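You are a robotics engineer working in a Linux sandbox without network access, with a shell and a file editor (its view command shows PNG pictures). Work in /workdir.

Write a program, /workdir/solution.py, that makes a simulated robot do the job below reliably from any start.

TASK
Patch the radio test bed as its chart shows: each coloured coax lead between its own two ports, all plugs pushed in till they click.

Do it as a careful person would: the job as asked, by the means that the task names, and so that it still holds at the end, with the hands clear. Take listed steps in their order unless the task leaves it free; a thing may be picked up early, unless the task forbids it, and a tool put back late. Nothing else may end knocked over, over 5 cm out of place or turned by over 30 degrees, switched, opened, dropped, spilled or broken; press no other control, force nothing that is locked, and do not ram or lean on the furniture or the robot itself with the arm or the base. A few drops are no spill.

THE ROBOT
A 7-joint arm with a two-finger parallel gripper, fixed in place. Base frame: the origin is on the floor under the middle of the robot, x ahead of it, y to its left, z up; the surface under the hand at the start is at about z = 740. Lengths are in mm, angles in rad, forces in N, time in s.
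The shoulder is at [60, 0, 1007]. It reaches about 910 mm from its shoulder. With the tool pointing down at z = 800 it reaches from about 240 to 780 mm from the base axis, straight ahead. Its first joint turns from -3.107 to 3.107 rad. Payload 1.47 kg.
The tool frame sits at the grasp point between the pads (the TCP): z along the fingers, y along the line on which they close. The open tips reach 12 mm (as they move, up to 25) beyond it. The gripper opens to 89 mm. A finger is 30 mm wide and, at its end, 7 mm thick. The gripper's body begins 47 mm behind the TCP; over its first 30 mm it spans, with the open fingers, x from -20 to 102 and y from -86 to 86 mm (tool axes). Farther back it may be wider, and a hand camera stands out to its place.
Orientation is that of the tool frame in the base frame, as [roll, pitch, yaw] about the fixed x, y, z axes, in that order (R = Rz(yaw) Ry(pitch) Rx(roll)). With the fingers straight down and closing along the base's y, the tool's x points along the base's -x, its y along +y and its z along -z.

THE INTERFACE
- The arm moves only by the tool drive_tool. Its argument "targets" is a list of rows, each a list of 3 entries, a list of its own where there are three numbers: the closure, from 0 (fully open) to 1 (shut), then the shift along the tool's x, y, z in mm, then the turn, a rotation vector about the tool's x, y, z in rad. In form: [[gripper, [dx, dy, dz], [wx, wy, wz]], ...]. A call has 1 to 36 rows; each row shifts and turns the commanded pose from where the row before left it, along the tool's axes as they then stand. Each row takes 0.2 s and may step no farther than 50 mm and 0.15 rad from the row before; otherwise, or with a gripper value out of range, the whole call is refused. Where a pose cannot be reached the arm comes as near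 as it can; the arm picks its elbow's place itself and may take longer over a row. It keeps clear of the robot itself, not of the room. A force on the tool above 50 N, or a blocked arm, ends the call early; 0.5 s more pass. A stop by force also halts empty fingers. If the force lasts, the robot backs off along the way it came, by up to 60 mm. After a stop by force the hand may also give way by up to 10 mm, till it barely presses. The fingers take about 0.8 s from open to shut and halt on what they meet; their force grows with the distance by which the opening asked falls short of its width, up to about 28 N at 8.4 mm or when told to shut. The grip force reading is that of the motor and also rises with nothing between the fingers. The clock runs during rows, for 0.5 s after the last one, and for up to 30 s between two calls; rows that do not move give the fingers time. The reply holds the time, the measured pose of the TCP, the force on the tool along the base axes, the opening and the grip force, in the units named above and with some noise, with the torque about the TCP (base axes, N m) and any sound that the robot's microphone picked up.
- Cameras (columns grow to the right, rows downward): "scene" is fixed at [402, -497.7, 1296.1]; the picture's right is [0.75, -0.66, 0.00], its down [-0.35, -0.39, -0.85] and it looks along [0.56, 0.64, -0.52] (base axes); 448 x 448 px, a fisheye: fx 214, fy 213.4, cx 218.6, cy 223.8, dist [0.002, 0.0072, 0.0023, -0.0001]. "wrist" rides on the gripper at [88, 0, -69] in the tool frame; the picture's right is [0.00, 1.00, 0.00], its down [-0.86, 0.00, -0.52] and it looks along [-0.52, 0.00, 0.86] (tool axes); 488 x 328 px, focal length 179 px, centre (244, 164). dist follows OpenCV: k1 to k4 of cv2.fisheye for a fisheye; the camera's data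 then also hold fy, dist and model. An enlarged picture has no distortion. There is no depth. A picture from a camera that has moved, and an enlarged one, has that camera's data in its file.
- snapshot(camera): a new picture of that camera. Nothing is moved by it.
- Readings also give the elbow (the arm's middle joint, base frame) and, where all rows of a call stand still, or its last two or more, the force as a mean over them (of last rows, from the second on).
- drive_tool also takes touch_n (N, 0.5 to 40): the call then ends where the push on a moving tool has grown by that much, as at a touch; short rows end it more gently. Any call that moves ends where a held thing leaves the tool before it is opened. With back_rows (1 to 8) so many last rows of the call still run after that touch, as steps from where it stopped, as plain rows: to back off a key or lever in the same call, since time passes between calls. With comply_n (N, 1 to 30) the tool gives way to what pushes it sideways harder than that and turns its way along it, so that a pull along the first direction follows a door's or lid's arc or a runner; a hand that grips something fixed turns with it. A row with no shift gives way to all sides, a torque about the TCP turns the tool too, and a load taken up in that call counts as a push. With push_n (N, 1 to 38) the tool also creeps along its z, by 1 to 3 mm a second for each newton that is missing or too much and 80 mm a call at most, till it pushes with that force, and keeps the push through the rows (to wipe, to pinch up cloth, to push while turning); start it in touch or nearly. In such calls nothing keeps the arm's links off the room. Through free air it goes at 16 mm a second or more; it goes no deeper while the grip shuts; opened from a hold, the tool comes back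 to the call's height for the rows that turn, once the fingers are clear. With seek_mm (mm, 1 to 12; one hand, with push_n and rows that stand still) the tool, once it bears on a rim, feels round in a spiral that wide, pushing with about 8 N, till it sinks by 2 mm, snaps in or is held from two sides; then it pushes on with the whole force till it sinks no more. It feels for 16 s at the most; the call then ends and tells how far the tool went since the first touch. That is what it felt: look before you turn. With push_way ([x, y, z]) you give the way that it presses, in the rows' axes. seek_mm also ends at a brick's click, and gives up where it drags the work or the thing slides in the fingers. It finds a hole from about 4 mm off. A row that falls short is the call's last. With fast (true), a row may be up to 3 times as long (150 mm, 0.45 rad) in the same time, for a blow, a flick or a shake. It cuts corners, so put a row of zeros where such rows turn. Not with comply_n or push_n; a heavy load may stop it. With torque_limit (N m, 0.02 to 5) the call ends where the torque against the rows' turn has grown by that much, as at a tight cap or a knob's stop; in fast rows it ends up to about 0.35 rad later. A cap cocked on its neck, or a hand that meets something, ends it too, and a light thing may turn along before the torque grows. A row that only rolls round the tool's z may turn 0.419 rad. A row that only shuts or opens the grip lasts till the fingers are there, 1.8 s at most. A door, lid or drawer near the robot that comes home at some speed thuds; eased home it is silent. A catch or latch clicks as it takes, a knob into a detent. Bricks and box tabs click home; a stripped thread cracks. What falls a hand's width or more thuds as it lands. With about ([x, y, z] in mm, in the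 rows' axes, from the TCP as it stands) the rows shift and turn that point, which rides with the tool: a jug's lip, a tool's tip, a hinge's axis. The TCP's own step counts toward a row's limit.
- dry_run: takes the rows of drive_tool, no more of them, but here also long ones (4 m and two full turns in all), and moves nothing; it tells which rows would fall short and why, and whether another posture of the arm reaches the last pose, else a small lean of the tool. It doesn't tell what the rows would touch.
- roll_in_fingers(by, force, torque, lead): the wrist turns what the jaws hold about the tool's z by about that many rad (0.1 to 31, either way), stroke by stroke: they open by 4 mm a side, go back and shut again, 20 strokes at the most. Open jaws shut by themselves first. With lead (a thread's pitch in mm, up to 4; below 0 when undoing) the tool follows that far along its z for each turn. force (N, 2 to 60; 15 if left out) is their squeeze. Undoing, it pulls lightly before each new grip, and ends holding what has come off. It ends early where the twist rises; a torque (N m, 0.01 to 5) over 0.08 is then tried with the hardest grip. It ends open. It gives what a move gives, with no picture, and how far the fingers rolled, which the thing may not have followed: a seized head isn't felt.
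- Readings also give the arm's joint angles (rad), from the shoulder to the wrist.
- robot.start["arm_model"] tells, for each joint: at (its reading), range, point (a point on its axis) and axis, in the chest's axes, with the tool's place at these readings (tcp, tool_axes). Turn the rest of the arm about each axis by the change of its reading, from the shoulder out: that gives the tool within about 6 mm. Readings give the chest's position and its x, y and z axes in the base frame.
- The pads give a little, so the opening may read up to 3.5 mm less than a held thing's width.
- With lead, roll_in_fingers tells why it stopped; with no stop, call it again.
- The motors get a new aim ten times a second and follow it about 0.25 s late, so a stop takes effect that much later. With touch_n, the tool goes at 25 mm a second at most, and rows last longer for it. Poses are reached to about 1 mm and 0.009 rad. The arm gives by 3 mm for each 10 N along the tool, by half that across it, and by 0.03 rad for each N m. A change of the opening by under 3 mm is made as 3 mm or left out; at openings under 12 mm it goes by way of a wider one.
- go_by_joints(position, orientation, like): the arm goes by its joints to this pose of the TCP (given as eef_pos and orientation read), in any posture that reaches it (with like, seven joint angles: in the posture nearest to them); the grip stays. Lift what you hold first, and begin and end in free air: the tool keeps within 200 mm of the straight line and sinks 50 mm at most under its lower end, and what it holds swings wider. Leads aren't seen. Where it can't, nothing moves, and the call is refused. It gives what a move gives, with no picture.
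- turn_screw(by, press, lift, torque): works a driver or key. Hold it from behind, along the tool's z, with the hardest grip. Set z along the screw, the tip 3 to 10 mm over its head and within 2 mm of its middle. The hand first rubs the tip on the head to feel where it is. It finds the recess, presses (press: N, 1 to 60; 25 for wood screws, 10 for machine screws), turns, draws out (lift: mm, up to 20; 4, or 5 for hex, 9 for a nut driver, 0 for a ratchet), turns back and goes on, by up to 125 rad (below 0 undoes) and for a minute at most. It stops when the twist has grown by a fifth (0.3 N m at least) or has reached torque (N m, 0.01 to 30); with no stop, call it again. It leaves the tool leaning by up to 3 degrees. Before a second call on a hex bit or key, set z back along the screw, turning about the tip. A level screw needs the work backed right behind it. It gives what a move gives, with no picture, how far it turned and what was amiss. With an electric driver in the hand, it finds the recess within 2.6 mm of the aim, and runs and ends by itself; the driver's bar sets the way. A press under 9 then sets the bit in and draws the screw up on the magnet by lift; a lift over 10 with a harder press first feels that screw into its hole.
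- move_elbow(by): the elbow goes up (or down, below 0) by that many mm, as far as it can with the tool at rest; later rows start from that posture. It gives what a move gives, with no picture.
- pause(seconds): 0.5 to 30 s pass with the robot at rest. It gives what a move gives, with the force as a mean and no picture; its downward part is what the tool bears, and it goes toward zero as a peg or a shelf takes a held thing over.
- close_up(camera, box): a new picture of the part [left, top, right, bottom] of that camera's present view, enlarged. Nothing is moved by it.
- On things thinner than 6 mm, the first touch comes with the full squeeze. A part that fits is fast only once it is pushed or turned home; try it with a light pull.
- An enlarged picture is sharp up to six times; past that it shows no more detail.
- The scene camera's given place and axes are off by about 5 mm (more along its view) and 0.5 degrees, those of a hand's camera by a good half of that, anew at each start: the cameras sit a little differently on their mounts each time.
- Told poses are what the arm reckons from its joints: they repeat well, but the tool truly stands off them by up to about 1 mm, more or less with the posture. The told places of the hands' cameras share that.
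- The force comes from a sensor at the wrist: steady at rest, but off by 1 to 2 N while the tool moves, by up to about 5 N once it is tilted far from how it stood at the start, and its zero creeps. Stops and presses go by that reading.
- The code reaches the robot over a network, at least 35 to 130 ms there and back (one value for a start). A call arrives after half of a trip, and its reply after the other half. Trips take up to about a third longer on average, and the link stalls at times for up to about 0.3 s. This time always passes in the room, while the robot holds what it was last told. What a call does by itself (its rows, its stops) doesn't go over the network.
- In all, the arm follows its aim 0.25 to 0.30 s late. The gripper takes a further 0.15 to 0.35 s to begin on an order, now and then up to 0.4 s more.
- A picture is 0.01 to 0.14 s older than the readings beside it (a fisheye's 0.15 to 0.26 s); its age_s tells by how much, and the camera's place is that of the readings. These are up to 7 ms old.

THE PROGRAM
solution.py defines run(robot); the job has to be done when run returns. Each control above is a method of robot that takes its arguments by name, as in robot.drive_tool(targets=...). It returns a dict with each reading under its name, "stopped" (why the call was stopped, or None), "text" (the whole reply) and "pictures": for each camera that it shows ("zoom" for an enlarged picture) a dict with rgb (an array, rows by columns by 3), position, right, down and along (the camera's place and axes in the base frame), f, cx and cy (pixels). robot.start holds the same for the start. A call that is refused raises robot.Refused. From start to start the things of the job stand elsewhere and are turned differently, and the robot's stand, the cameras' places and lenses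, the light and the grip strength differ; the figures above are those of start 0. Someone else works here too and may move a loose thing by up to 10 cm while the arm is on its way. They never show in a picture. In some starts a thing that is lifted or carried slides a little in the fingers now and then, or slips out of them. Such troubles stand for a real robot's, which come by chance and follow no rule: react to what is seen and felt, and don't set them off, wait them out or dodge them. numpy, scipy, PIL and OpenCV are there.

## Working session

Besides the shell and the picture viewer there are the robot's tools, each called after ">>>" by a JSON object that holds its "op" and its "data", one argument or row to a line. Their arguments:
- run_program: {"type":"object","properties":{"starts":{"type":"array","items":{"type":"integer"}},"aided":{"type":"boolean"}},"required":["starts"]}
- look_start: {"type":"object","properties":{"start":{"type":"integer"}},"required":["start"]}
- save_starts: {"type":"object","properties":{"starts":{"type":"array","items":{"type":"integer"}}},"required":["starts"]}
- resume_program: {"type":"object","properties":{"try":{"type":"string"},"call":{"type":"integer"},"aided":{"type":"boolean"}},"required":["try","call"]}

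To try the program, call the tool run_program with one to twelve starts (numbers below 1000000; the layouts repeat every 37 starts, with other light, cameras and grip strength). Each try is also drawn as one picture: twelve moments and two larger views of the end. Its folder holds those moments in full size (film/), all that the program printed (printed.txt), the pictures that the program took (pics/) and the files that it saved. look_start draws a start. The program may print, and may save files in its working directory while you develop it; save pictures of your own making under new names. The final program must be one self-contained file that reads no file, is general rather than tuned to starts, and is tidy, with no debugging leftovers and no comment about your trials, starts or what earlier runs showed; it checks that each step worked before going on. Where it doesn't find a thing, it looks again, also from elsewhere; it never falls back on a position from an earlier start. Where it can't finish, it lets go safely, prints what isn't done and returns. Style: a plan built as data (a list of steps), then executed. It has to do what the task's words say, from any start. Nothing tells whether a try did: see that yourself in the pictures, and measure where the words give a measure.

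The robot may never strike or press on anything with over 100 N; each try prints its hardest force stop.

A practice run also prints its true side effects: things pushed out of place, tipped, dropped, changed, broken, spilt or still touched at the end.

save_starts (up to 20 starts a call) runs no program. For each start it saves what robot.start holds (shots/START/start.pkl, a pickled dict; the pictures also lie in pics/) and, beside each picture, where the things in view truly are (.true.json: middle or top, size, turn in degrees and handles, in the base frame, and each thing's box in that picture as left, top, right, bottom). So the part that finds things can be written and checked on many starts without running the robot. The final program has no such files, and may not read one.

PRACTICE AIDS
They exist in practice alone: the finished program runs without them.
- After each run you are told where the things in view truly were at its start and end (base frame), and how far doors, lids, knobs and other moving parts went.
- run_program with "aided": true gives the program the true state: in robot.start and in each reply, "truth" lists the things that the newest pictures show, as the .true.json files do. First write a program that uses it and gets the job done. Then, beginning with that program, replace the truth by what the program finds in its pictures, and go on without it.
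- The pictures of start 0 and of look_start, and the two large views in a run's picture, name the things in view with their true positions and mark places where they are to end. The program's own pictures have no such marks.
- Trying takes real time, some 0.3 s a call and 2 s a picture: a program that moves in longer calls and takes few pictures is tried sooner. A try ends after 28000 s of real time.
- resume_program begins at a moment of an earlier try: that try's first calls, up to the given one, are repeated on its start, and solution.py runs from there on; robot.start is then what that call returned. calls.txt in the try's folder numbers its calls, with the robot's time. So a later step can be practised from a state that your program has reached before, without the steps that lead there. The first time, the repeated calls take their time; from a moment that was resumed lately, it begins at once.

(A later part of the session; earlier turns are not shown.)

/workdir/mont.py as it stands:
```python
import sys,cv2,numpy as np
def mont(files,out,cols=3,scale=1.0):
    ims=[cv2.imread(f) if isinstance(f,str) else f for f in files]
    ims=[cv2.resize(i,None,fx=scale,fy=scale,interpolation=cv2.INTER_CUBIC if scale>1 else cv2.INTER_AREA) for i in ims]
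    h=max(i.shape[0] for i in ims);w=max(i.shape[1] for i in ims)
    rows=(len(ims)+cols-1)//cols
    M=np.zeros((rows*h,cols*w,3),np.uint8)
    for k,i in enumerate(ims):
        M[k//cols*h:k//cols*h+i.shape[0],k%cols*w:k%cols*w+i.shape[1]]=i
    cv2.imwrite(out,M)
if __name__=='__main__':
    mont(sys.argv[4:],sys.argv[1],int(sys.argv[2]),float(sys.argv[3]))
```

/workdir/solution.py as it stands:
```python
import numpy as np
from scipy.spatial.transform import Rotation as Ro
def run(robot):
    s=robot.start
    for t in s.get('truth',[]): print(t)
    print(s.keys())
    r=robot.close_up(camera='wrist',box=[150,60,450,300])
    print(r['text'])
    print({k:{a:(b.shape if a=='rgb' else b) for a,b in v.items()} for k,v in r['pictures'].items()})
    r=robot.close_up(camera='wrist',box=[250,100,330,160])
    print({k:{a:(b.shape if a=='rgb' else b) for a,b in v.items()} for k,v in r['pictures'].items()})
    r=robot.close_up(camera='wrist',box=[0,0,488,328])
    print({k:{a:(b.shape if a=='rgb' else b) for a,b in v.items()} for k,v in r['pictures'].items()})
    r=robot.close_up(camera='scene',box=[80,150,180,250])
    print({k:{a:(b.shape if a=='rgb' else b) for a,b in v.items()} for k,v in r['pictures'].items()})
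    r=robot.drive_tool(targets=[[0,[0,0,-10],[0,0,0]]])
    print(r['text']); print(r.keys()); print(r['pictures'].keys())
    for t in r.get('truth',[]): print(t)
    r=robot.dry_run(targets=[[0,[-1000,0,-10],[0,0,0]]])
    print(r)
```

View /workdir/runs/004_start0/film.png

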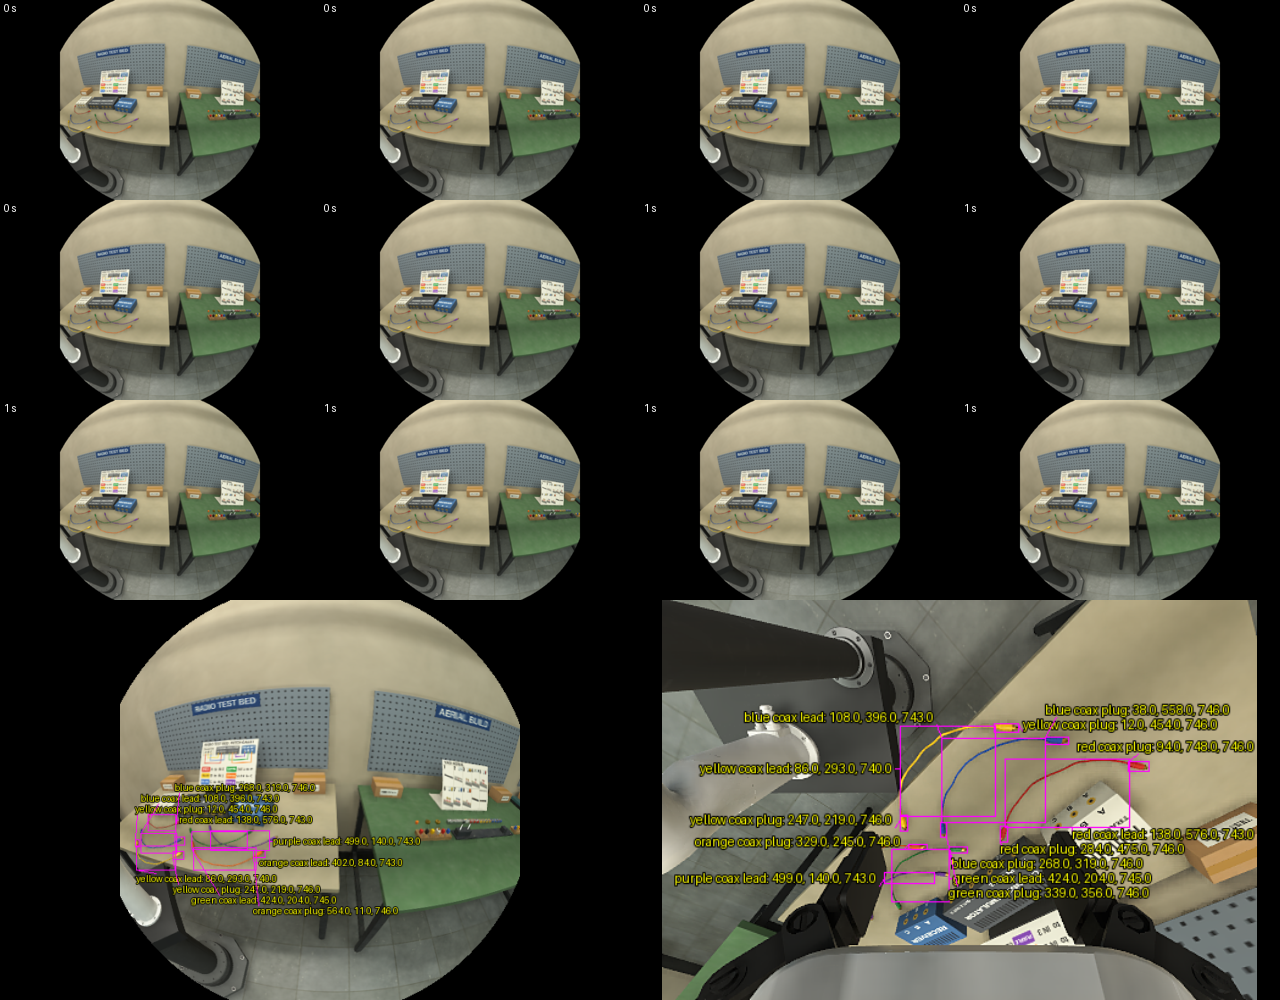

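```bash
cd /workdir; python3 mont.py v/a.png 2 1.5 runs/004_start0/pics/00{1,2,4}_zoom.png
python3 mont.py v/b.png 3 1 shots/{12..23}/pics/000_wrist.png
python3 -c "
import json,pickle,collections,numpy as np
for s in range(24):
    st=pickle.load(open(f'shots/{s}/start.pkl','rb'))
    T={}
    for c in ['scene','wrist']:
        d=json.load(open(f'shots/{s}/pics/000_{c}.true.json'))
        for t in d['things']:
            T[(t['name'],tuple(t['centre']))]=t
    P=np.array([t['centre'] for t in T.values() if 'plug' in t['name']])
    r=np.hypot(P[:,0],P[:,1]); a=np.degrees(np.arctan2(P[:,1],P[:,0]))
    print(s,st['eef_pos'],np.round(st['joint angles'],1),len(P),'r',r.min().round(),r.max().round(),'a',a.min().round(),a.max().round(),'z',P[:,2].min(),P[:,2].max(),[(t['name'],t['centre'],t['size'],t['yaw']) for t in T.values() if 'coax' not in t['name']])
"
```

```text
0 [-3.4, 365.8, 1106.1] [ 1.7 -0.4  0.   2.   0.   1.5 -1.4] 10 r 330.0 754.0 a 1.0 88.0 z 746.0 746.0 []
1 [340.2, 116.4, 1054.4] [ 1.  -0.7 -0.5  2.3 -0.3  1.5 -2.4] 10 r 488.0 870.0 a 6.0 83.0 z 746.0 746.0 []
2 [454.2, -88.6, 1034.9] [-0.7 -0.3  0.4  2.1  0.1  1.3  2.8] 9 r 305.0 629.0 a -45.0 19.0 z 746.0 747.0 [('channel emulator', [600.0, 55.0, 774.0], [340.0, 160.0, 68.0], -85.0)]
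3 [115.9, 337.0, 1058.2] [ 1.4 -0.5  0.   2.2  0.   1.4 -1.7] 10 r 487.0 714.0 a 3.0 80.0 z 746.0 746.0 []
4 [153.0, 481.7, 1078.9] [ 1.4  0.   0.   1.7  0.   1.4 -1.8] 10 r 375.0 765.0 a -1.0 80.0 z 746.0 747.0 []
5 [516.5, 60.6, 1029.8] [ 1.7 -0.5 -1.3  1.9 -0.5  1.4 -2.6] 9 r 343.0 810.0 a -8.0 45.0 z 746.0 746.0 [('receiver', [729.0, 192.0, 774.0], [180.0, 160.0, 68.0], -49.0)]
6 [-8.1, 484.4, 1017.4] [ 1.7  0.   0.   1.9 -0.   1.3 -1.4] 10 r 486.0 749.0 a 2.0 78.0 z 746.0 746.0 []
7 [377.5, 103.7, 1115.8] [ 1.2 -0.6 -0.6  2.  -0.4  1.6 -2.4] 10 r 408.0 639.0 a 0.0 90.0 z 746.0 746.0 []
8 [437.2, -150.7, 1023.1] [-0.7 -0.3  0.3  2.1  0.1  1.3  2.7] 10 r 376.0 742.0 a -57.0 40.0 z 746.0 746.0 []
9 [50.3, 477.7, 1023.4] [ 1.6 -0.   0.   1.9  0.   1.3 -1.6] 10 r 392.0 571.0 a -7.0 83.0 z 746.0 746.0 []
10 [462.1, 22.9, 1020.1] [ 0.9 -0.3 -0.7  2.1 -0.2  1.3 -2.9] 10 r 361.0 705.0 a -7.0 86.0 z 746.0 746.0 []
11 [452.5, 93.4, 1076.6] [ 1.6 -0.6 -1.   2.  -0.5  1.5 -2.5] 10 r 295.0 690.0 a -51.0 49.0 z 746.0 746.0 []
12 [448.9, 113.2, 1007.3] [ 1.  -0.3 -0.7  2.2 -0.2  1.2 -2.7] 8 r 449.0 797.0 a 3.0 54.0 z 746.0 746.0 [('receiver', [696.0, 281.0, 774.0], [180.0, 160.0, 68.0], -48.0), ('channel emulator', [499.0, 489.0, 774.0], [340.0, 160.0, 68.0], -48.0)]
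13 [24.9, 506.1, 1057.3] [ 1.6  0.1  0.   1.7  0.   1.4 -1.5] 10 r 379.0 706.0 a -7.0 84.0 z 746.0 747.0 []
14 [275.2, 344.1, 1072.4] [ 1.  -0.2  0.   2.   0.   1.4 -2.1] 10 r 405.0 686.0 a 2.0 81.0 z 746.0 747.0 []
15 [423.6, 324.9, 1039.9] [ 0.7  0.   0.   1.8 -0.   1.3 -2.4] 10 r 334.0 705.0 a -9.0 83.0 z 746.0 746.0 []
16 [417.9, 198.2, 1012.0] [ 1.1 -0.3 -0.6  2.1 -0.2  1.2 -2.5] 8 r 390.0 767.0 a 0.0 56.0 z 746.0 746.0 [('channel emulator', [475.0, 460.0, 774.0], [340.0, 160.0, 68.0], -49.0), ('receiver', [693.0, 253.0, 774.0], [180.0, 160.0, 68.0], -51.0)]
17 [184.0, 394.9, 1110.4] [ 1.2 -0.2  0.   1.8  0.   1.5 -1.9] 10 r 459.0 700.0 a -1.0 78.0 z 746.0 746.0 []
18 [-47.3, 462.4, 1102.0] [ 1.8 -0.   0.   1.7  0.   1.5 -1.3] 9 r 393.0 746.0 a 33.0 89.0 z 746.0 747.0 []
19 [34.5, 475.8, 1015.2] [ 1.6 -0.   0.   1.9  0.   1.2 -1.5] 9 r 471.0 739.0 a 38.0 88.0 z 746.0 746.0 []
20 [175.7, 349.8, 1054.1] [ 1.2 -0.4  0.   2.2  0.   1.4 -1.9] 9 r 453.0 673.0 a 23.0 71.0 z 746.0 746.0 []
21 [354.4, 156.2, 1070.9] [ 1.1 -0.6 -0.4  2.2 -0.2  1.5 -2.4] 10 r 447.0 784.0 a 1.0 73.0 z 746.0 747.0 []
22 [386.0, 255.4, 1058.2] [ 0.7 -0.2 -0.1  2.  -0.   1.3 -2.5] 8 r 404.0 620.0 a -1.0 53.0 z 746.0 747.0 [('channel emulator', [504.0, 429.0, 774.0], [340.0, 160.0, 68.0], -53.0), ('receiver', [713.0, 207.0, 774.0], [180.0, 160.0, 68.0], -55.0)]
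23 [72.8, 481.3, 1110.9] [ 1.5  0.   0.   1.6  0.   1.5 -1.6] 10 r 481.0 847.0 a -1.0 74.0 z 746.0 746.0 []
```

View /workdir/v/a.png

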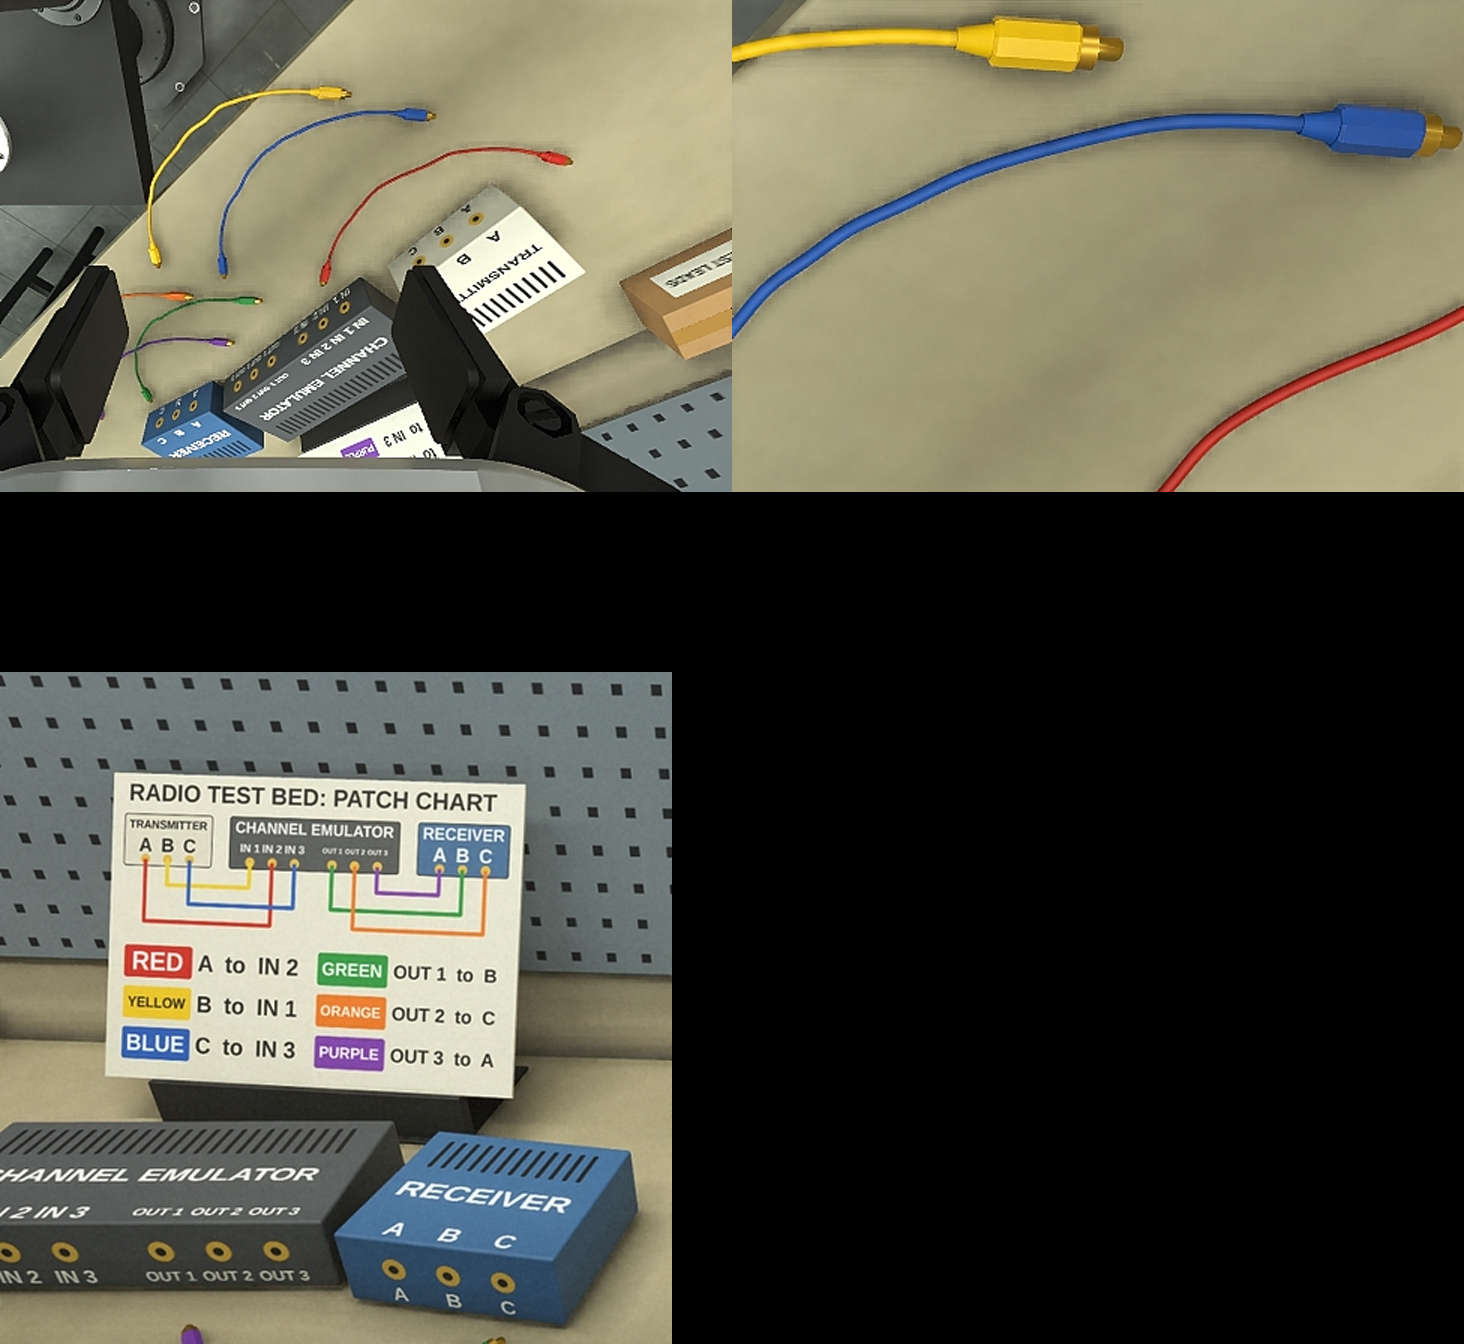

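View /workdir/v/b.png

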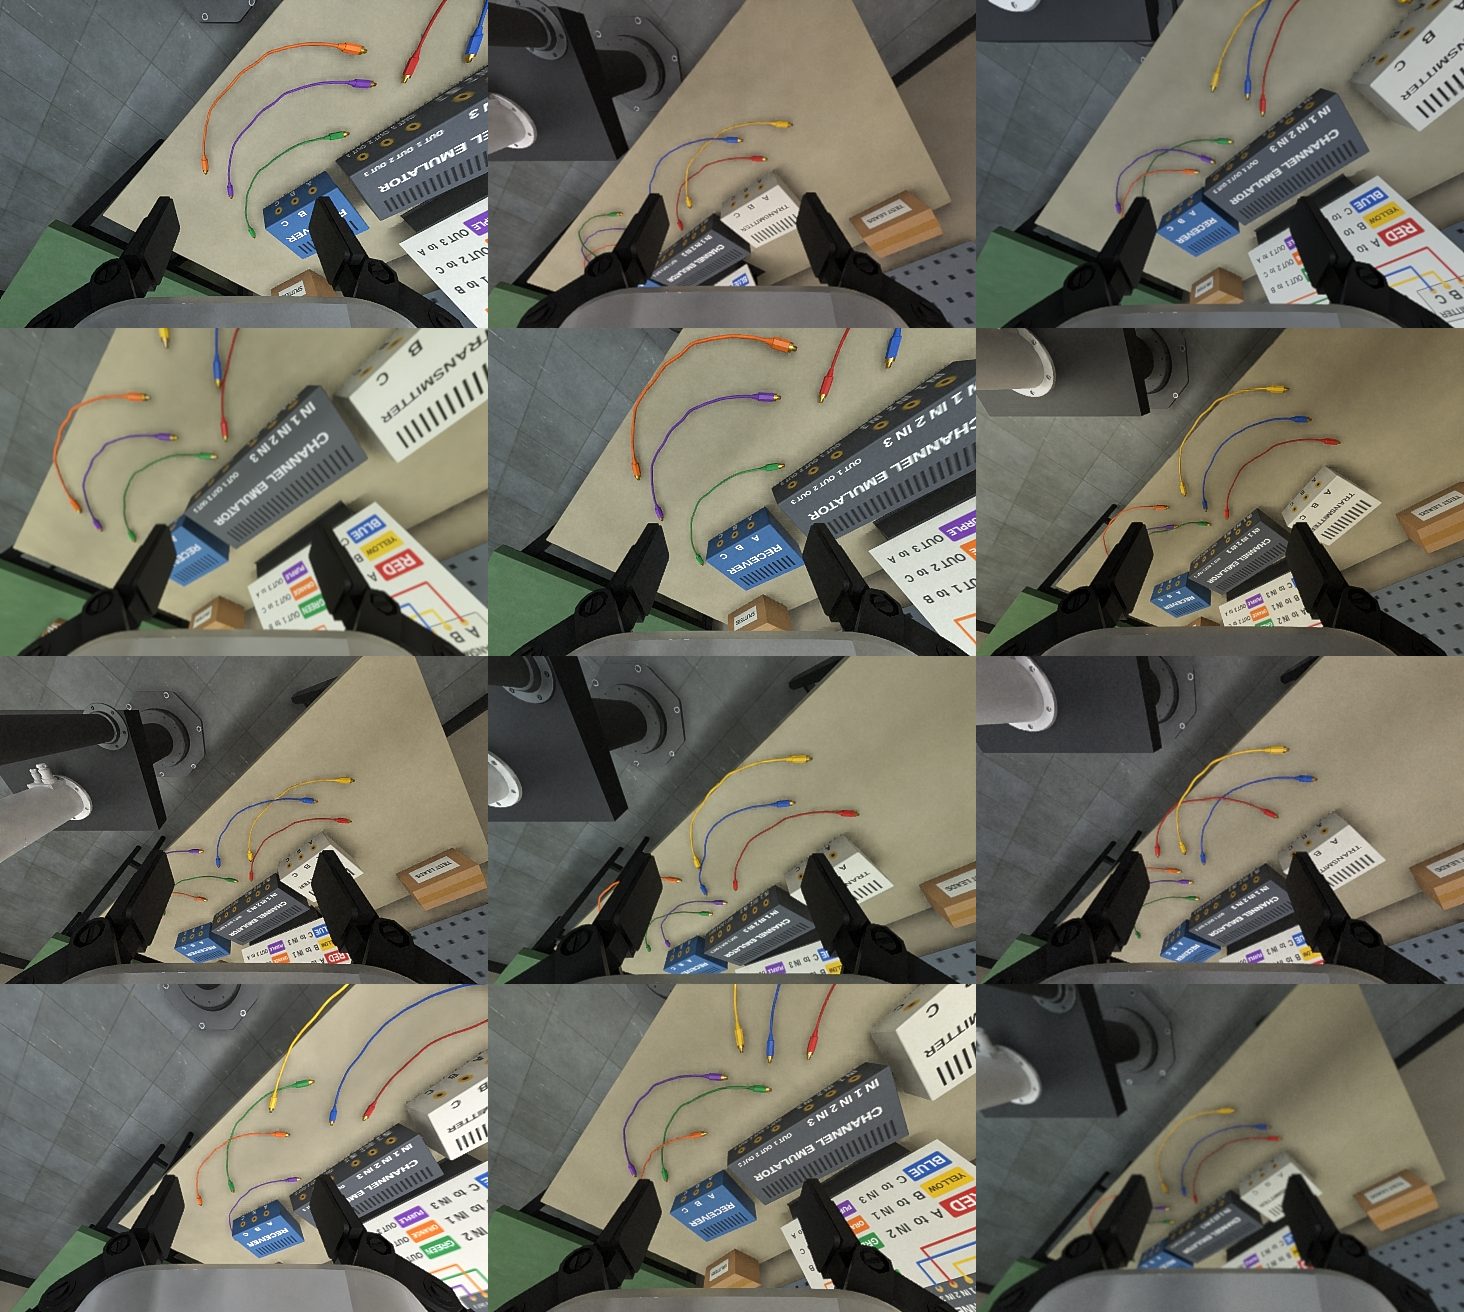

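```bash
cd /workdir; cat > lib0.py <<'E'
import numpy as np, cv2, pickle, time
from scipy.spatial.transform import Rotation as Ro
UP=np.array([0,0,1.])
def frame(head,tilt):
    d=np.array([np.cos(head),np.sin(head),0]); x=np.cos(tilt)*d+np.sin(tilt)*UP; z=np.sin(tilt)*d-np.cos(tilt)*UP
    return np.column_stack([x,np.cross(z,x),z])
class Arm:
    def __init__(s,robot):
        s.r=robot; s.take(robot.start); s.grip=0; s.log=[]
    def take(s,r):
        s.last=r
        if 'eef_pos' in r:
            s.p=np.array(r['eef_pos']); s.R=Ro.from_euler('xyz',r['orientation']).as_matrix(); s.q=np.array(r['joint angles'])
        return r
    def show(s,tag=''):
        r=s.last
        print(tag,'t',r.get('clock'),r.get('eef_pos'),r.get('orientation'),'F',r.get('contact_force'),'M',r.get('moment'),'gap',r.get('finger_gap'),r.get('grasp_force'),'q',np.round(s.q,2).tolist(),r.get('stopped'),{k:v for k,v in r.items() if k not in ('clock','eef_pos','orientation','contact_force','moment','finger_gap','grasp_force','joint angles','elbow','chest position','chest axes','truth','pictures','text','stopped','arm_model',"joints allow a turn about the tool's z of")})
    def rows(s,way,step=40,rot=.12):
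        p,R=s.p,s.R; out=[]
        for p1,R1 in way:
            p1=np.array(p1,float); R1=R if R1 is None else R1
            w=Ro.from_matrix(R.T@R1).as_rotvec()
            n=max(1,int(np.ceil(max(np.linalg.norm(p1-p)/step,np.linalg.norm(w)/rot))))
            dp=(p1-p)/n
            for i in range(n):
                out.append([s.grip,(R.T@dp).tolist(),(w/n).tolist()]); R=R@Ro.from_rotvec(w/n).as_matrix()
            p=p1
        return out
    def move(s,p,R=None,step=40,still=1,**k):
        rows=s.rows([(p,R)],step)+[[s.grip,[0,0,0],[0,0,0]]]*still
        t=time.time()
        for i in range(0,len(rows),36):
            r=s.take(s.r.drive_tool(targets=rows[i:i+36],**k))
        s.show('move %s (%.1fs)'%(np.round(p,1),time.time()-t)); return r
    def jaw(s,g,n=3):
        s.grip=g; r=s.take(s.r.drive_tool(targets=[[g,[0,0,0],[0,0,0]]]*n)); s.show('jaw'); return r
    def go(s,p,R,like=None):
        a=np.arctan2(p[1],p[0]-60)
        r=s.take(s.r.go_by_joints(position=list(map(float,p)),orientation=Ro.from_matrix(R).as_euler('xyz').tolist(),like=like or [a,0,0,1.8,0,1.3,0])); s.show('go'); return r
    def pic(s,box=None,cam='wrist'):
        t=time.time()
        r=s.r.snapshot(camera=cam) if box is None else s.r.close_up(camera=cam,box=[int(b) for b in box])
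        c=list(r['pictures'].values())[0]; c['p']=s.p.copy(); c['R']=s.R.copy(); c['truth']=r.get('truth'); s.log.append(c)
        pickle.dump(s.log,open('log.pkl','wb')); print('pic',len(s.log)-1,'%.1fs'%(time.time()-t)); return c
def proj(c,P):
    d=np.asarray(P,float)-c['position']; z=d@c['along']
    return np.stack([c['cx']+c['f']*(d@c['right'])/z,c['cy']+c['f']*(d@c['down'])/z],-1)
def ray(c,uv):
    uv=np.asarray(uv,float)
    return np.array(c['along'])+(uv[...,:1]-c['cx'])/c['f']*c['right']+(uv[...,1:]-c['cy'])/c['f']*c['down']
def onz(c,uv,z):
    d=ray(c,uv); return c['position']+d*((z-c['position'][2])/d[...,2:])
E
cat > exp.py <<'E'
def run(robot):
    a=Arm(robot)
    h=np.radians(45); d=np.array([np.cos(h),np.sin(h),0]); sh=np.array([60,0,0])
    a.go(sh+380*d+1150*UP,frame(h,.6))
    a.pic()
    a.pic([0,0,244,164]); a.pic([244,0,488,164])
    a.move(sh+450*d+1000*UP,frame(h,.8)); a.pic(); a.pic([122,0,366,164])
    a.move(sh+450*d+1000*UP,frame(h,1.3)); a.pic(); a.pic([122,0,366,164])
    a.move(sh+480*d+850*UP,frame(h,.8)); a.pic(); a.pic([122,0,366,164]); a.pic([204,40,284,94])
    a.jaw(1); a.pic(); a.pic([183,140,305,222])
    a.jaw(.7); a.pic([183,140,305,222])
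    a.move(sh+480*d+850*UP,frame(h+.6,.8)); a.pic(); a.pic([244,0,488,164])
    a.move(sh+480*d+850*UP,frame(h-.6,.8)); a.pic(); a.pic([0,0,244,164])
E
cat lib0.py exp.py > solution.py
```

```text
(no output)
```

>>> {"op": "run_program", "data": {
  "starts": [0]
}}

```text
start 0: the program ran to its end; ended at 18 s after 25 calls; force stops 0; side effects: none; picture: runs/005_start0/film.png
truly, at the start (base frame, mm): red coax lead middle [138.0, 576.0, 743.0]; red coax plug middle [94.0, 748.0, 746.0], turned -14.0 degrees; red coax plug middle [284.0, 475.0, 746.0], turned -96.0 degrees; yellow coax lead middle [86.0, 293.0, 740.0]; yellow coax plug middle [12.0, 454.0, 746.0], turned -4.0 degrees; yellow coax plug middle [247.0, 219.0, 746.0], turned -86.0 degrees; blue coax lead middle [108.0, 396.0, 743.0]; blue coax plug middle [38.0, 558.0, 746.0], turned -5.0 degrees; blue coax plug middle [268.0, 319.0, 746.0], turned -87.0 degrees; green coax lead middle [424.0, 204.0, 745.0]; green coax plug middle [339.0, 356.0, 746.0], turned -2.0 degrees; orange coax lead middle [402.0, 84.0, 743.0]; orange coax plug middle [329.0, 245.0, 746.0], turned -4.0 degrees; orange coax plug middle [564.0, 11.0, 746.0], turned -86.0 degrees; purple coax lead middle [499.0, 140.0, 743.0]; purple coax plug middle [438.0, 308.0, 746.0], turned -7.0 degrees
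truly, at the end (base frame, mm): red coax lead middle [138.0, 576.0, 743.0]; red coax plug middle [284.0, 475.0, 746.0], turned -96.0 degrees; yellow coax lead middle [86.0, 293.0, 740.0]; yellow coax plug middle [12.0, 454.0, 746.0], turned -4.0 degrees; yellow coax plug middle [247.0, 219.0, 746.0], turned -86.0 degrees; blue coax lead middle [108.0, 396.0, 743.0]; blue coax plug middle [268.0, 319.0, 746.0], turned -87.0 degrees; green coax lead middle [424.0, 204.0, 745.0]; green coax plug middle [339.0, 356.0, 746.0], turned -2.0 degrees; green coax plug middle [592.0, 155.0, 746.0], turned -78.0 degrees; orange coax lead middle [402.0, 84.0, 743.0]; orange coax plug middle [564.0, 11.0, 746.0], turned -86.0 degrees; purple coax lead middle [499.0, 140.0, 743.0]; purple coax plug middle [438.0, 308.0, 746.0], turned -7.0 degrees; purple coax plug middle [653.0, 50.0, 746.0], turned -93.0 degrees; channel emulator middle [470.0, 481.0, 774.0], turned -41.0 degrees
go t 2.3 [328.9, 268.5, 1149.4] [3.142, -0.602, 0.782] F [0.1, 0.3, 0.2] M [-0.07, 0.06, -0.05] gap 88.8 0.0 q [0.77, -0.78, 0.01, 2.41, 0.01, 0.91, -0.0] None {}
pic 0 0.4s
pic 1 0.3s
pic 2 0.3s
move [ 378.2  318.2 1000. ] (0.7s) t 4.3 [377.4, 318.0, 999.9] [-3.142, -0.794, 0.789] F [0.2, 0.0, 0.2] M [-0.05, 0.06, -0.02] gap 88.8 0.1 q [0.78, -0.47, 0.01, 2.78, 0.03, 0.04, -0.03] None {}
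pic 3 0.3s
pic 4 0.3s
move [ 378.2  318.2 1000. ] (0.7s) t 6.3 [378.6, 318.1, 1000.2] [-3.136, -1.304, 0.782] F [0.3, 0.1, 0.5] M [-0.12, 0.08, -0.02] gap 88.8 0.0 q [0.83, -0.08, -0.05, 2.96, -0.01, -1.04, -0.0] None {}
pic 5 0.4s
pic 6 0.3s
move [399.4 339.4 850. ] (0.7s) t 8.2 [400.0, 339.5, 850.0] [3.135, -0.801, 0.791] F [0.1, -0.1, 0.1] M [-0.05, 0.05, -0.03] gap 88.8 0.2 q [0.82, 0.18, -0.03, 2.75, 0.0, -0.59, 0.0] None {}
pic 7 0.3s
pic 8 0.2s
pic 9 0.2s
jaw t 10.7 [399.8, 339.4, 850.2] [3.135, -0.801, 0.791] F [0.3, 0.2, -0.1] M [-0.06, 0.06, -0.03] gap 0.0 22.2 q [0.82, 0.18, -0.03, 2.76, 0.0, -0.59, 0.0] None {'mean force': [0.28, 0.05, 0.12]}
pic 10 0.3s
pic 11 0.3s
jaw t 12.6 [399.8, 339.4, 850.2] [3.135, -0.801, 0.791] F [0.3, 0.0, 0.0] M [-0.04, 0.06, -0.02] gap 26.7 0.1 q [0.82, 0.18, -0.03, 2.76, 0.0, -0.59, 0.0] None {'mean force': [0.31, 0.03, 0.11]}
pic 12 0.4s
move [399.4 339.4 850. ] (0.7s) t 14.4 [398.8, 340.0, 850.2] [-3.138, -0.801, 1.38] F [0.5, 0.1, -0.2] M [-0.03, 0.1, 0.03] gap 26.7 0.0 q [0.29, 0.36, 0.04, 2.38, -1.48, -0.67, 0.56] None {}
pic 13 0.3s
pic 14 0.2s
move [399.4 339.4 850. ] (1.1s) t 17.4 [400.1, 339.1, 850.2] [3.14, -0.794, 0.185] F [0.2, 0.0, 0.2] M [-0.03, 0.05, -0.01] gap 26.7 0.0 q [1.27, 0.36, -0.03, 2.38, 1.5, -0.66, -0.58] None {}
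pic 15 0.3s
pic 16 0.3s
```

```bash
cd /workdir; ls runs/005_start0 runs/005_start0/pics | head -60; python3 mont.py v/a.png 4 1 $(ls runs/005_start0/pics/*.png | grep -v 000_)
```

```text
runs/005_start0:
calls.txt
film
film.png
log.pkl
pics
printed.txt
solution.py

runs/005_start0/pics:
000_scene.json
000_scene.png
000_wrist.json
000_wrist.png
002_wrist.json
002_wrist.png
003_zoom.json
003_zoom.png
004_zoom.json
004_zoom.png
006_wrist.json
006_wrist.png
007_zoom.json
007_zoom.png
010_wrist.json
010_wrist.png
011_zoom.json
011_zoom.png
013_wrist.json
013_wrist.png
014_zoom.json
014_zoom.png
015_zoom.json
015_zoom.png
017_wrist.json
017_wrist.png
018_zoom.json
018_zoom.png
021_zoom.json
021_zoom.png
023_wrist.json
023_wrist.png
024_zoom.json
024_zoom.png
026_wrist.json
026_wrist.png
027_zoom.json
027_zoom.png
```

View /workdir/v/a.png

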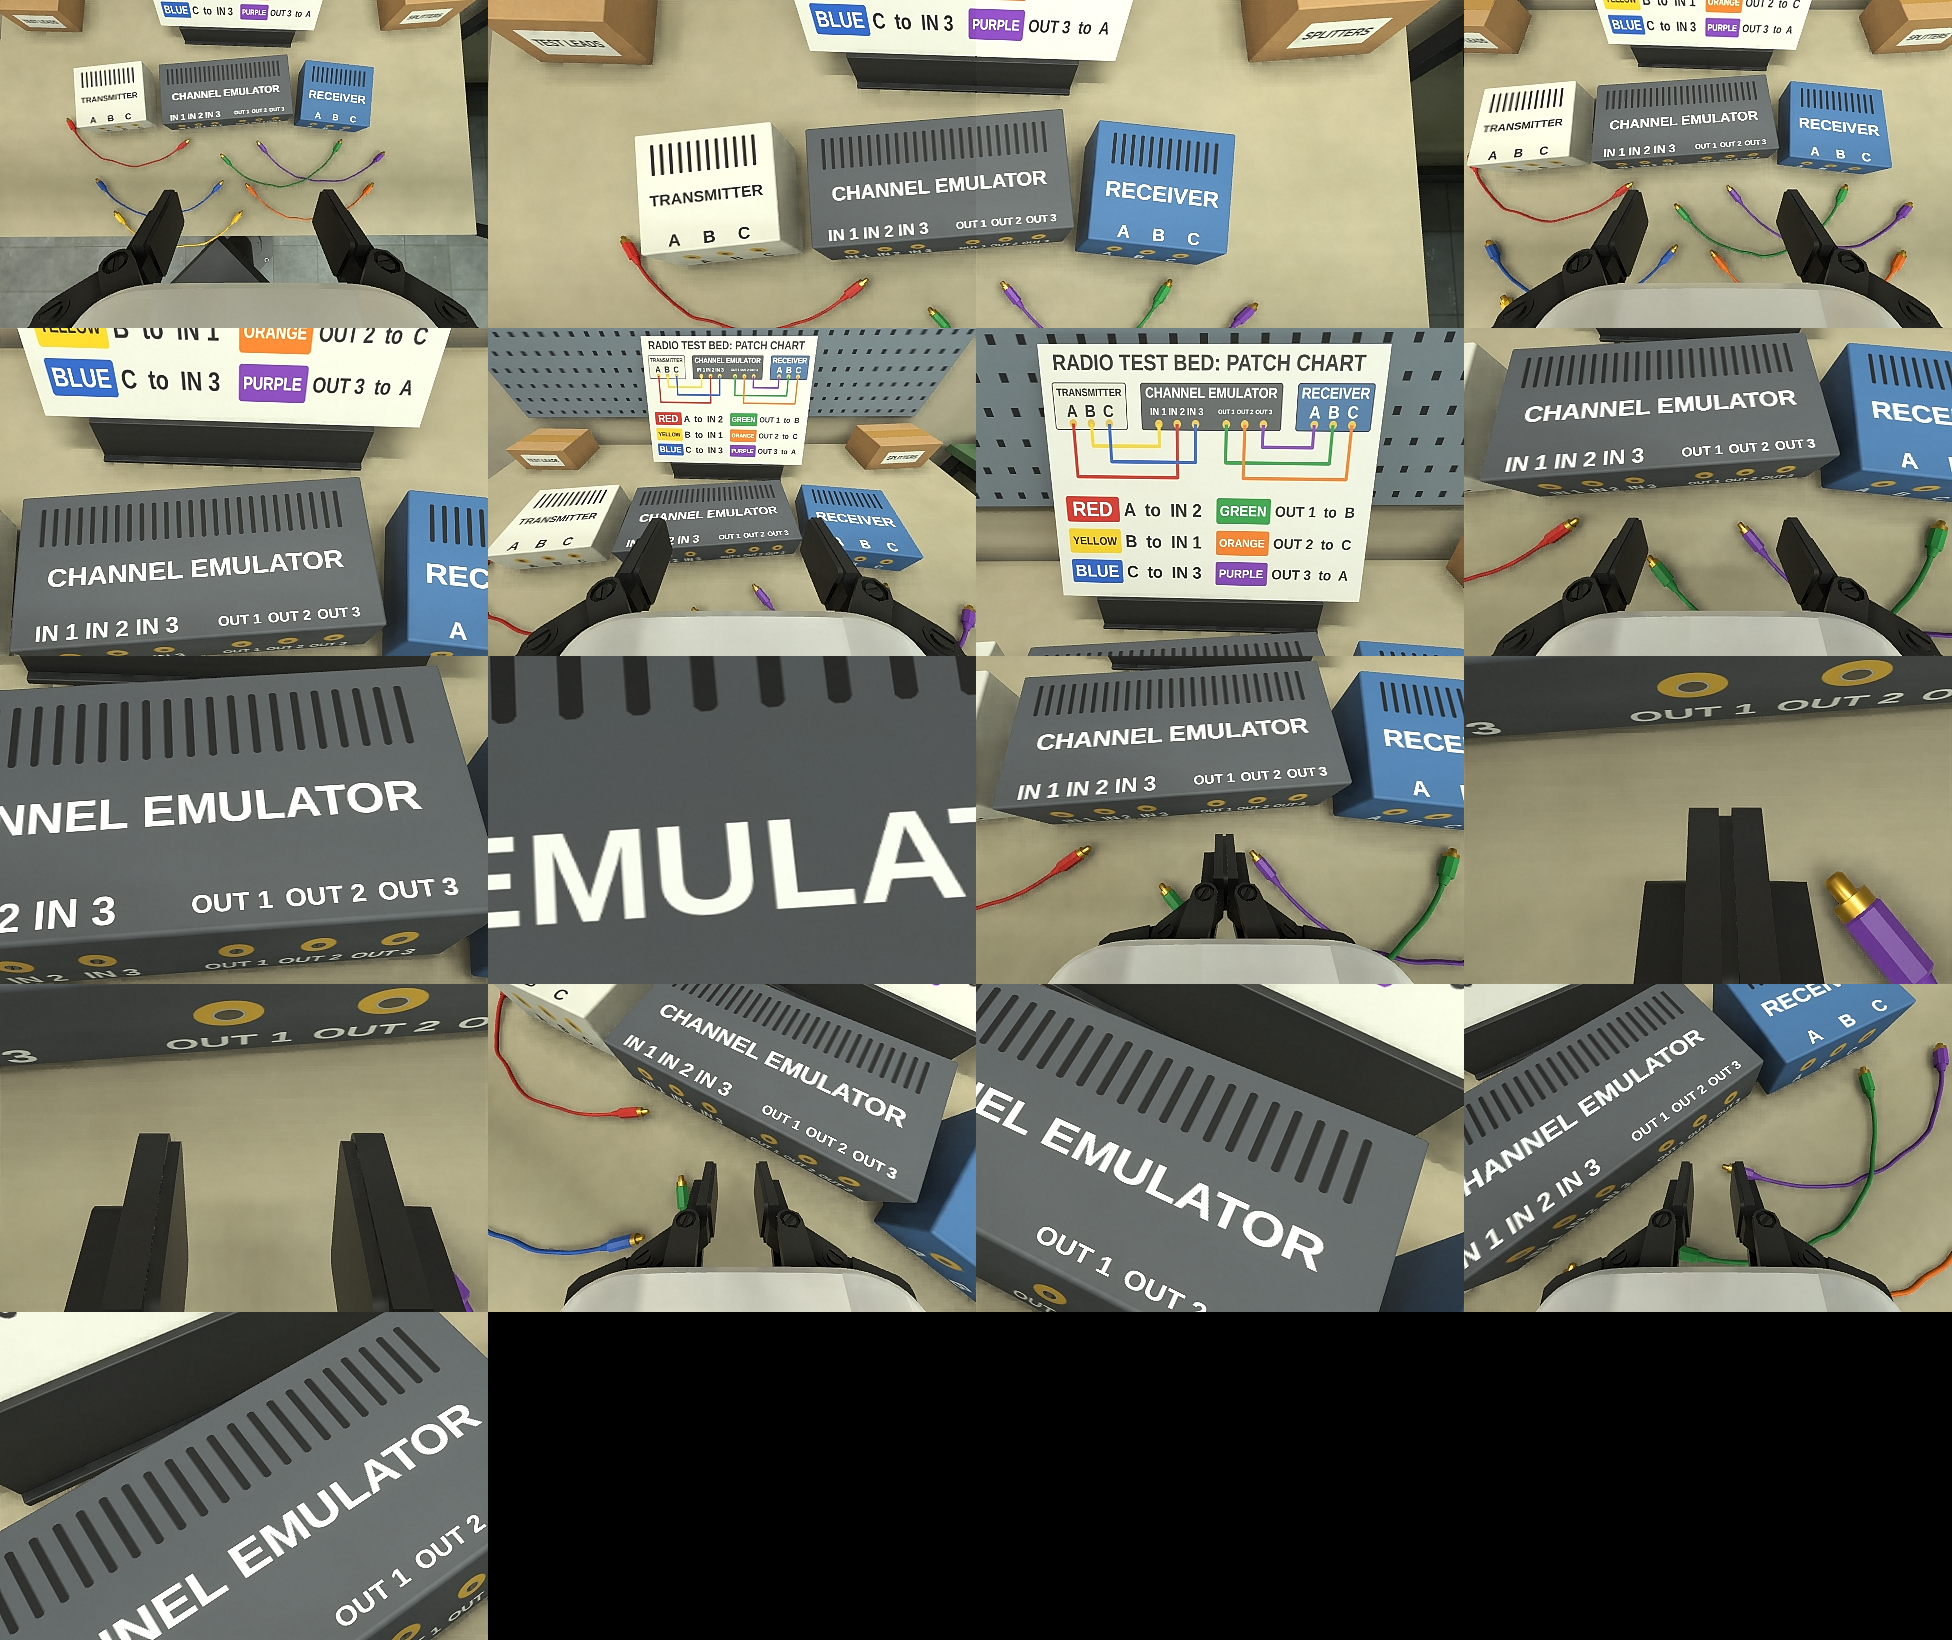

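```bash
cd /workdir; cat >> lib0.py <<'E'
def zoom_at(a,P,mm,c0):
    """zoom of about mm width round P"""
    Rc=c0['R'].T@np.column_stack([c0['right'],c0['down'],c0['along']]); pc=c0['R'].T@(c0['position']-c0['p'])
    W=a.R@Rc; c=dict(position=a.p+a.R@pc,right=W[:,0],down=W[:,1],along=W[:,2],f=179.4,cx=244,cy=164)
    u,v=proj(c,P); z=(P-c['position'])@c['along']; w=max(41,179.4*mm/z/2); h=w*328/488
    u=np.clip(u,w,488-w); v=np.clip(v,h,328-h)
    return a.pic([u-w,v-h,u+w,v+h])
E
cat > exp.py <<'E'
def run(robot):
    a=Arm(robot)
    h=np.radians(49); d=np.array([np.cos(h),np.sin(h),0]); sh=np.array([60,0,0]); l=np.cross(UP,d)
    a.go(sh+380*d+1150*UP,frame(h,.6))
    c0=a.pic()
    E=np.array([470,481,780.])-80*d
    a.jaw(1)
    P=E-75*l
    for hh,t,back,z in [(0,1.2,130,830),(0,1.3,70,800),(0.5,1.2,100,830),(-0.5,1.2,100,830),(0,0.6,60,820),(0,0.3,85,820)]:
        dd=frame(h+hh,0)[:,0]
        p=P-back*dd; p[2]=z
        a.move(p,frame(h+hh,t)); a.pic(); zoom_at(a,P,130,c0); zoom_at(a,P,20,c0)
    G=np.array([339,356,746.])
    for hh,t,back,z in [(0,0.55,45,800),(1.2,0.55,45,800),(0,0.1,0,800)]:
        H=np.radians(88)-hh
        dd=frame(H,0)[:,0]
        p=G-back*dd; p[2]=z
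        a.move(p,frame(H,t)); zoom_at(a,G,90,c0)
E
cat lib0.py exp.py > solution.py
```

```text
(no output)
```

>>> {"op": "run_program", "data": {
  "starts": [0]
}}

```text
start 0: the program ran to its end; ended at 26 s after 33 calls; force stops 0; side effects: none; picture: runs/006_start0/film.png
truly, at the start (base frame, mm): red coax lead middle [138.0, 576.0, 743.0]; red coax plug middle [94.0, 748.0, 746.0], turned -14.0 degrees; red coax plug middle [284.0, 475.0, 746.0], turned -96.0 degrees; yellow coax lead middle [86.0, 293.0, 740.0]; yellow coax plug middle [12.0, 454.0, 746.0], turned -4.0 degrees; yellow coax plug middle [247.0, 219.0, 746.0], turned -86.0 degrees; blue coax lead middle [108.0, 396.0, 743.0]; blue coax plug middle [38.0, 558.0, 746.0], turned -5.0 degrees; blue coax plug middle [268.0, 319.0, 746.0], turned -87.0 degrees; green coax lead middle [424.0, 204.0, 745.0]; green coax plug middle [339.0, 356.0, 746.0], turned -2.0 degrees; orange coax lead middle [402.0, 84.0, 743.0]; orange coax plug middle [329.0, 245.0, 746.0], turned -4.0 degrees; orange coax plug middle [564.0, 11.0, 746.0], turned -86.0 degrees; purple coax lead middle [499.0, 140.0, 743.0]; purple coax plug middle [438.0, 308.0, 746.0], turned -7.0 degrees
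truly, at the end (base frame, mm): red coax lead middle [138.0, 576.0, 743.0]; red coax plug middle [284.0, 475.0, 746.0], turned -96.0 degrees; yellow coax lead middle [86.0, 293.0, 740.0]; yellow coax plug middle [12.0, 454.0, 746.0], turned -4.0 degrees; yellow coax plug middle [247.0, 219.0, 746.0], turned -86.0 degrees; blue coax lead middle [108.0, 396.0, 743.0]; blue coax plug middle [268.0, 319.0, 746.0], turned -87.0 degrees; green coax lead middle [424.0, 204.0, 745.0]; green coax plug middle [339.0, 356.0, 746.0], turned -2.0 degrees; green coax plug middle [592.0, 155.0, 746.0], turned -78.0 degrees; orange coax lead middle [402.0, 84.0, 743.0]; orange coax plug middle [329.0, 245.0, 746.0], turned -4.0 degrees; orange coax plug middle [564.0, 11.0, 746.0], turned -86.0 degrees; purple coax lead middle [499.0, 140.0, 743.0]; purple coax plug middle [438.0, 308.0, 746.0], turned -7.0 degrees; channel emulator middle [470.0, 481.0, 774.0], turned -41.0 degrees
go t 2.3 [309.3, 286.8, 1149.7] [3.142, -0.604, 0.857] F [0.3, 0.2, 0.1] M [-0.06, 0.07, -0.03] gap 88.8 0.0 q [0.86, -0.78, -0.0, 2.41, -0.0, 0.91, 0.0] None {}
pic 0 0.3s
jaw t 4.6 [309.4, 286.7, 1149.7] [3.14, -0.604, 0.859] F [0.4, 0.0, 0.2] M [-0.04, 0.08, -0.02] gap 0.0 21.9 q [0.86, -0.78, -0.0, 2.41, -0.0, 0.91, -0.0] None {'mean force': [0.31, 0.15, 0.08]}
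move [388.8 273.3 830. ] (1.2s) t 7.2 [387.2, 272.5, 829.9] [-3.133, -1.194, 0.845] F [0.4, 0.2, 0.4] M [-0.11, 0.09, -0.02] gap 0.0 22.2 q [1.01, 0.79, -0.47, 2.8, -0.29, -1.65, 0.23] None {}
pic 1 0.5s
pic 2 0.2s
pic 3 0.2s
move [428.2 318.6 800. ] (0.6s) t 8.6 [428.5, 318.4, 800.3] [-3.135, -1.305, 0.847] F [0.1, -0.2, 0.3] M [-0.08, 0.06, 0.0] gap 0.0 22.6 q [0.87, 0.96, -0.27, 2.52, -0.19, -1.66, 0.17] None {}
pic 4 0.2s
pic 5 0.2s
pic 6 0.2s
move [452.7 273.7 830. ] (0.9s) t 10.6 [453.1, 273.6, 830.1] [3.133, -1.194, 1.363] F [0.6, 0.0, 0.0] M [-0.06, 0.06, 0.05] gap 0.0 22.6 q [0.51, 0.83, -0.44, 2.28, -1.19, -1.46, 0.21] None {}
pic 7 0.3s
pic 8 0.2s
pic 9 0.2s
move [380.4 336.6 830. ] (1.2s) t 13.4 [380.2, 337.0, 830.6] [-3.131, -1.199, 0.349] F [0.2, -0.1, 0.7] M [-0.07, 0.09, -0.02] gap 0.0 23.0 q [1.04, 0.7, 0.19, 2.59, 0.83, -1.38, 0.03] None {}
pic 10 0.4s
pic 11 0.2s
pic 12 0.2s
move [434.8 326.1 820. ] (1.1s) t 15.8 [434.1, 325.4, 819.8] [3.138, -0.597, 0.853] F [0.5, 0.4, 0.0] M [-0.06, 0.11, 0.0] gap 0.0 23.2 q [0.33, 0.23, 0.29, 2.6, -0.31, -0.27, 0.05] None {}
pic 13 0.3s
pic 14 0.2s
pic 15 0.2s
move [418.4 307.3 820. ] (0.7s) t 17.5 [418.4, 307.5, 820.0] [3.141, -0.3, 0.857] F [0.2, 0.2, -0.3] M [-0.02, 0.04, -0.01] gap 0.0 22.7 q [-0.13, 0.18, 0.78, 2.48, -0.26, 0.24, 0.02] None {}
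pic 16 0.2s
pic 17 0.2s
pic 18 0.2s
move [337.4 311.  800. ] (1.0s) t 19.9 [337.0, 311.0, 800.6] [3.138, -0.55, 1.535] F [0.5, 0.2, 0.0] M [-0.04, 0.09, 0.01] gap 0.0 22.5 q [-0.76, 0.5, 1.29, 2.73, -0.39, -0.02, -0.72] None {}
pic 19 0.4s
move [296.5 341.2 800. ] (1.3s) t 22.8 [296.9, 340.9, 799.5] [-3.138, -0.551, 0.333] F [0.1, 0.2, 0.4] M [-0.04, 0.05, -0.03] gap 0.0 22.8 q [0.79, 0.37, 0.64, 2.47, 1.6, -0.68, -0.7] None {}
pic 20 0.3s
move [339. 356. 800.] (1.3s) t 25.8 [338.7, 356.1, 799.7] [-3.136, -0.098, 1.541] F [0.1, 0.1, -0.1] M [-0.01, 0.03, 0.0] gap 0.0 22.6 q [0.11, 0.93, 1.18, 1.83, 2.16, -1.01, -3.01] None {}
pic 21 0.4s
```

```bash
cd /workdir; cat > lp.py <<'E'
import pickle,sys,glob
from mont import mont
def load(run):
    return pickle.load(open(glob.glob(f'runs/{int(run):03d}_*/log.pkl')[0],'rb'))
if __name__=='__main__':
    L=load(sys.argv[1]); idx=eval(sys.argv[4]) if len(sys.argv)>4 else range(len(L))
    mont([L[i]['rgb'][...,::-1].copy() for i in idx],'v/a.png',int(sys.argv[2]),float(sys.argv[3]))
E
python3 lp.py 6 3 1 "[2,3,5,6,8,9,12,14,15,17,18,19,20,21,16]"
```

```text
(no output)
```

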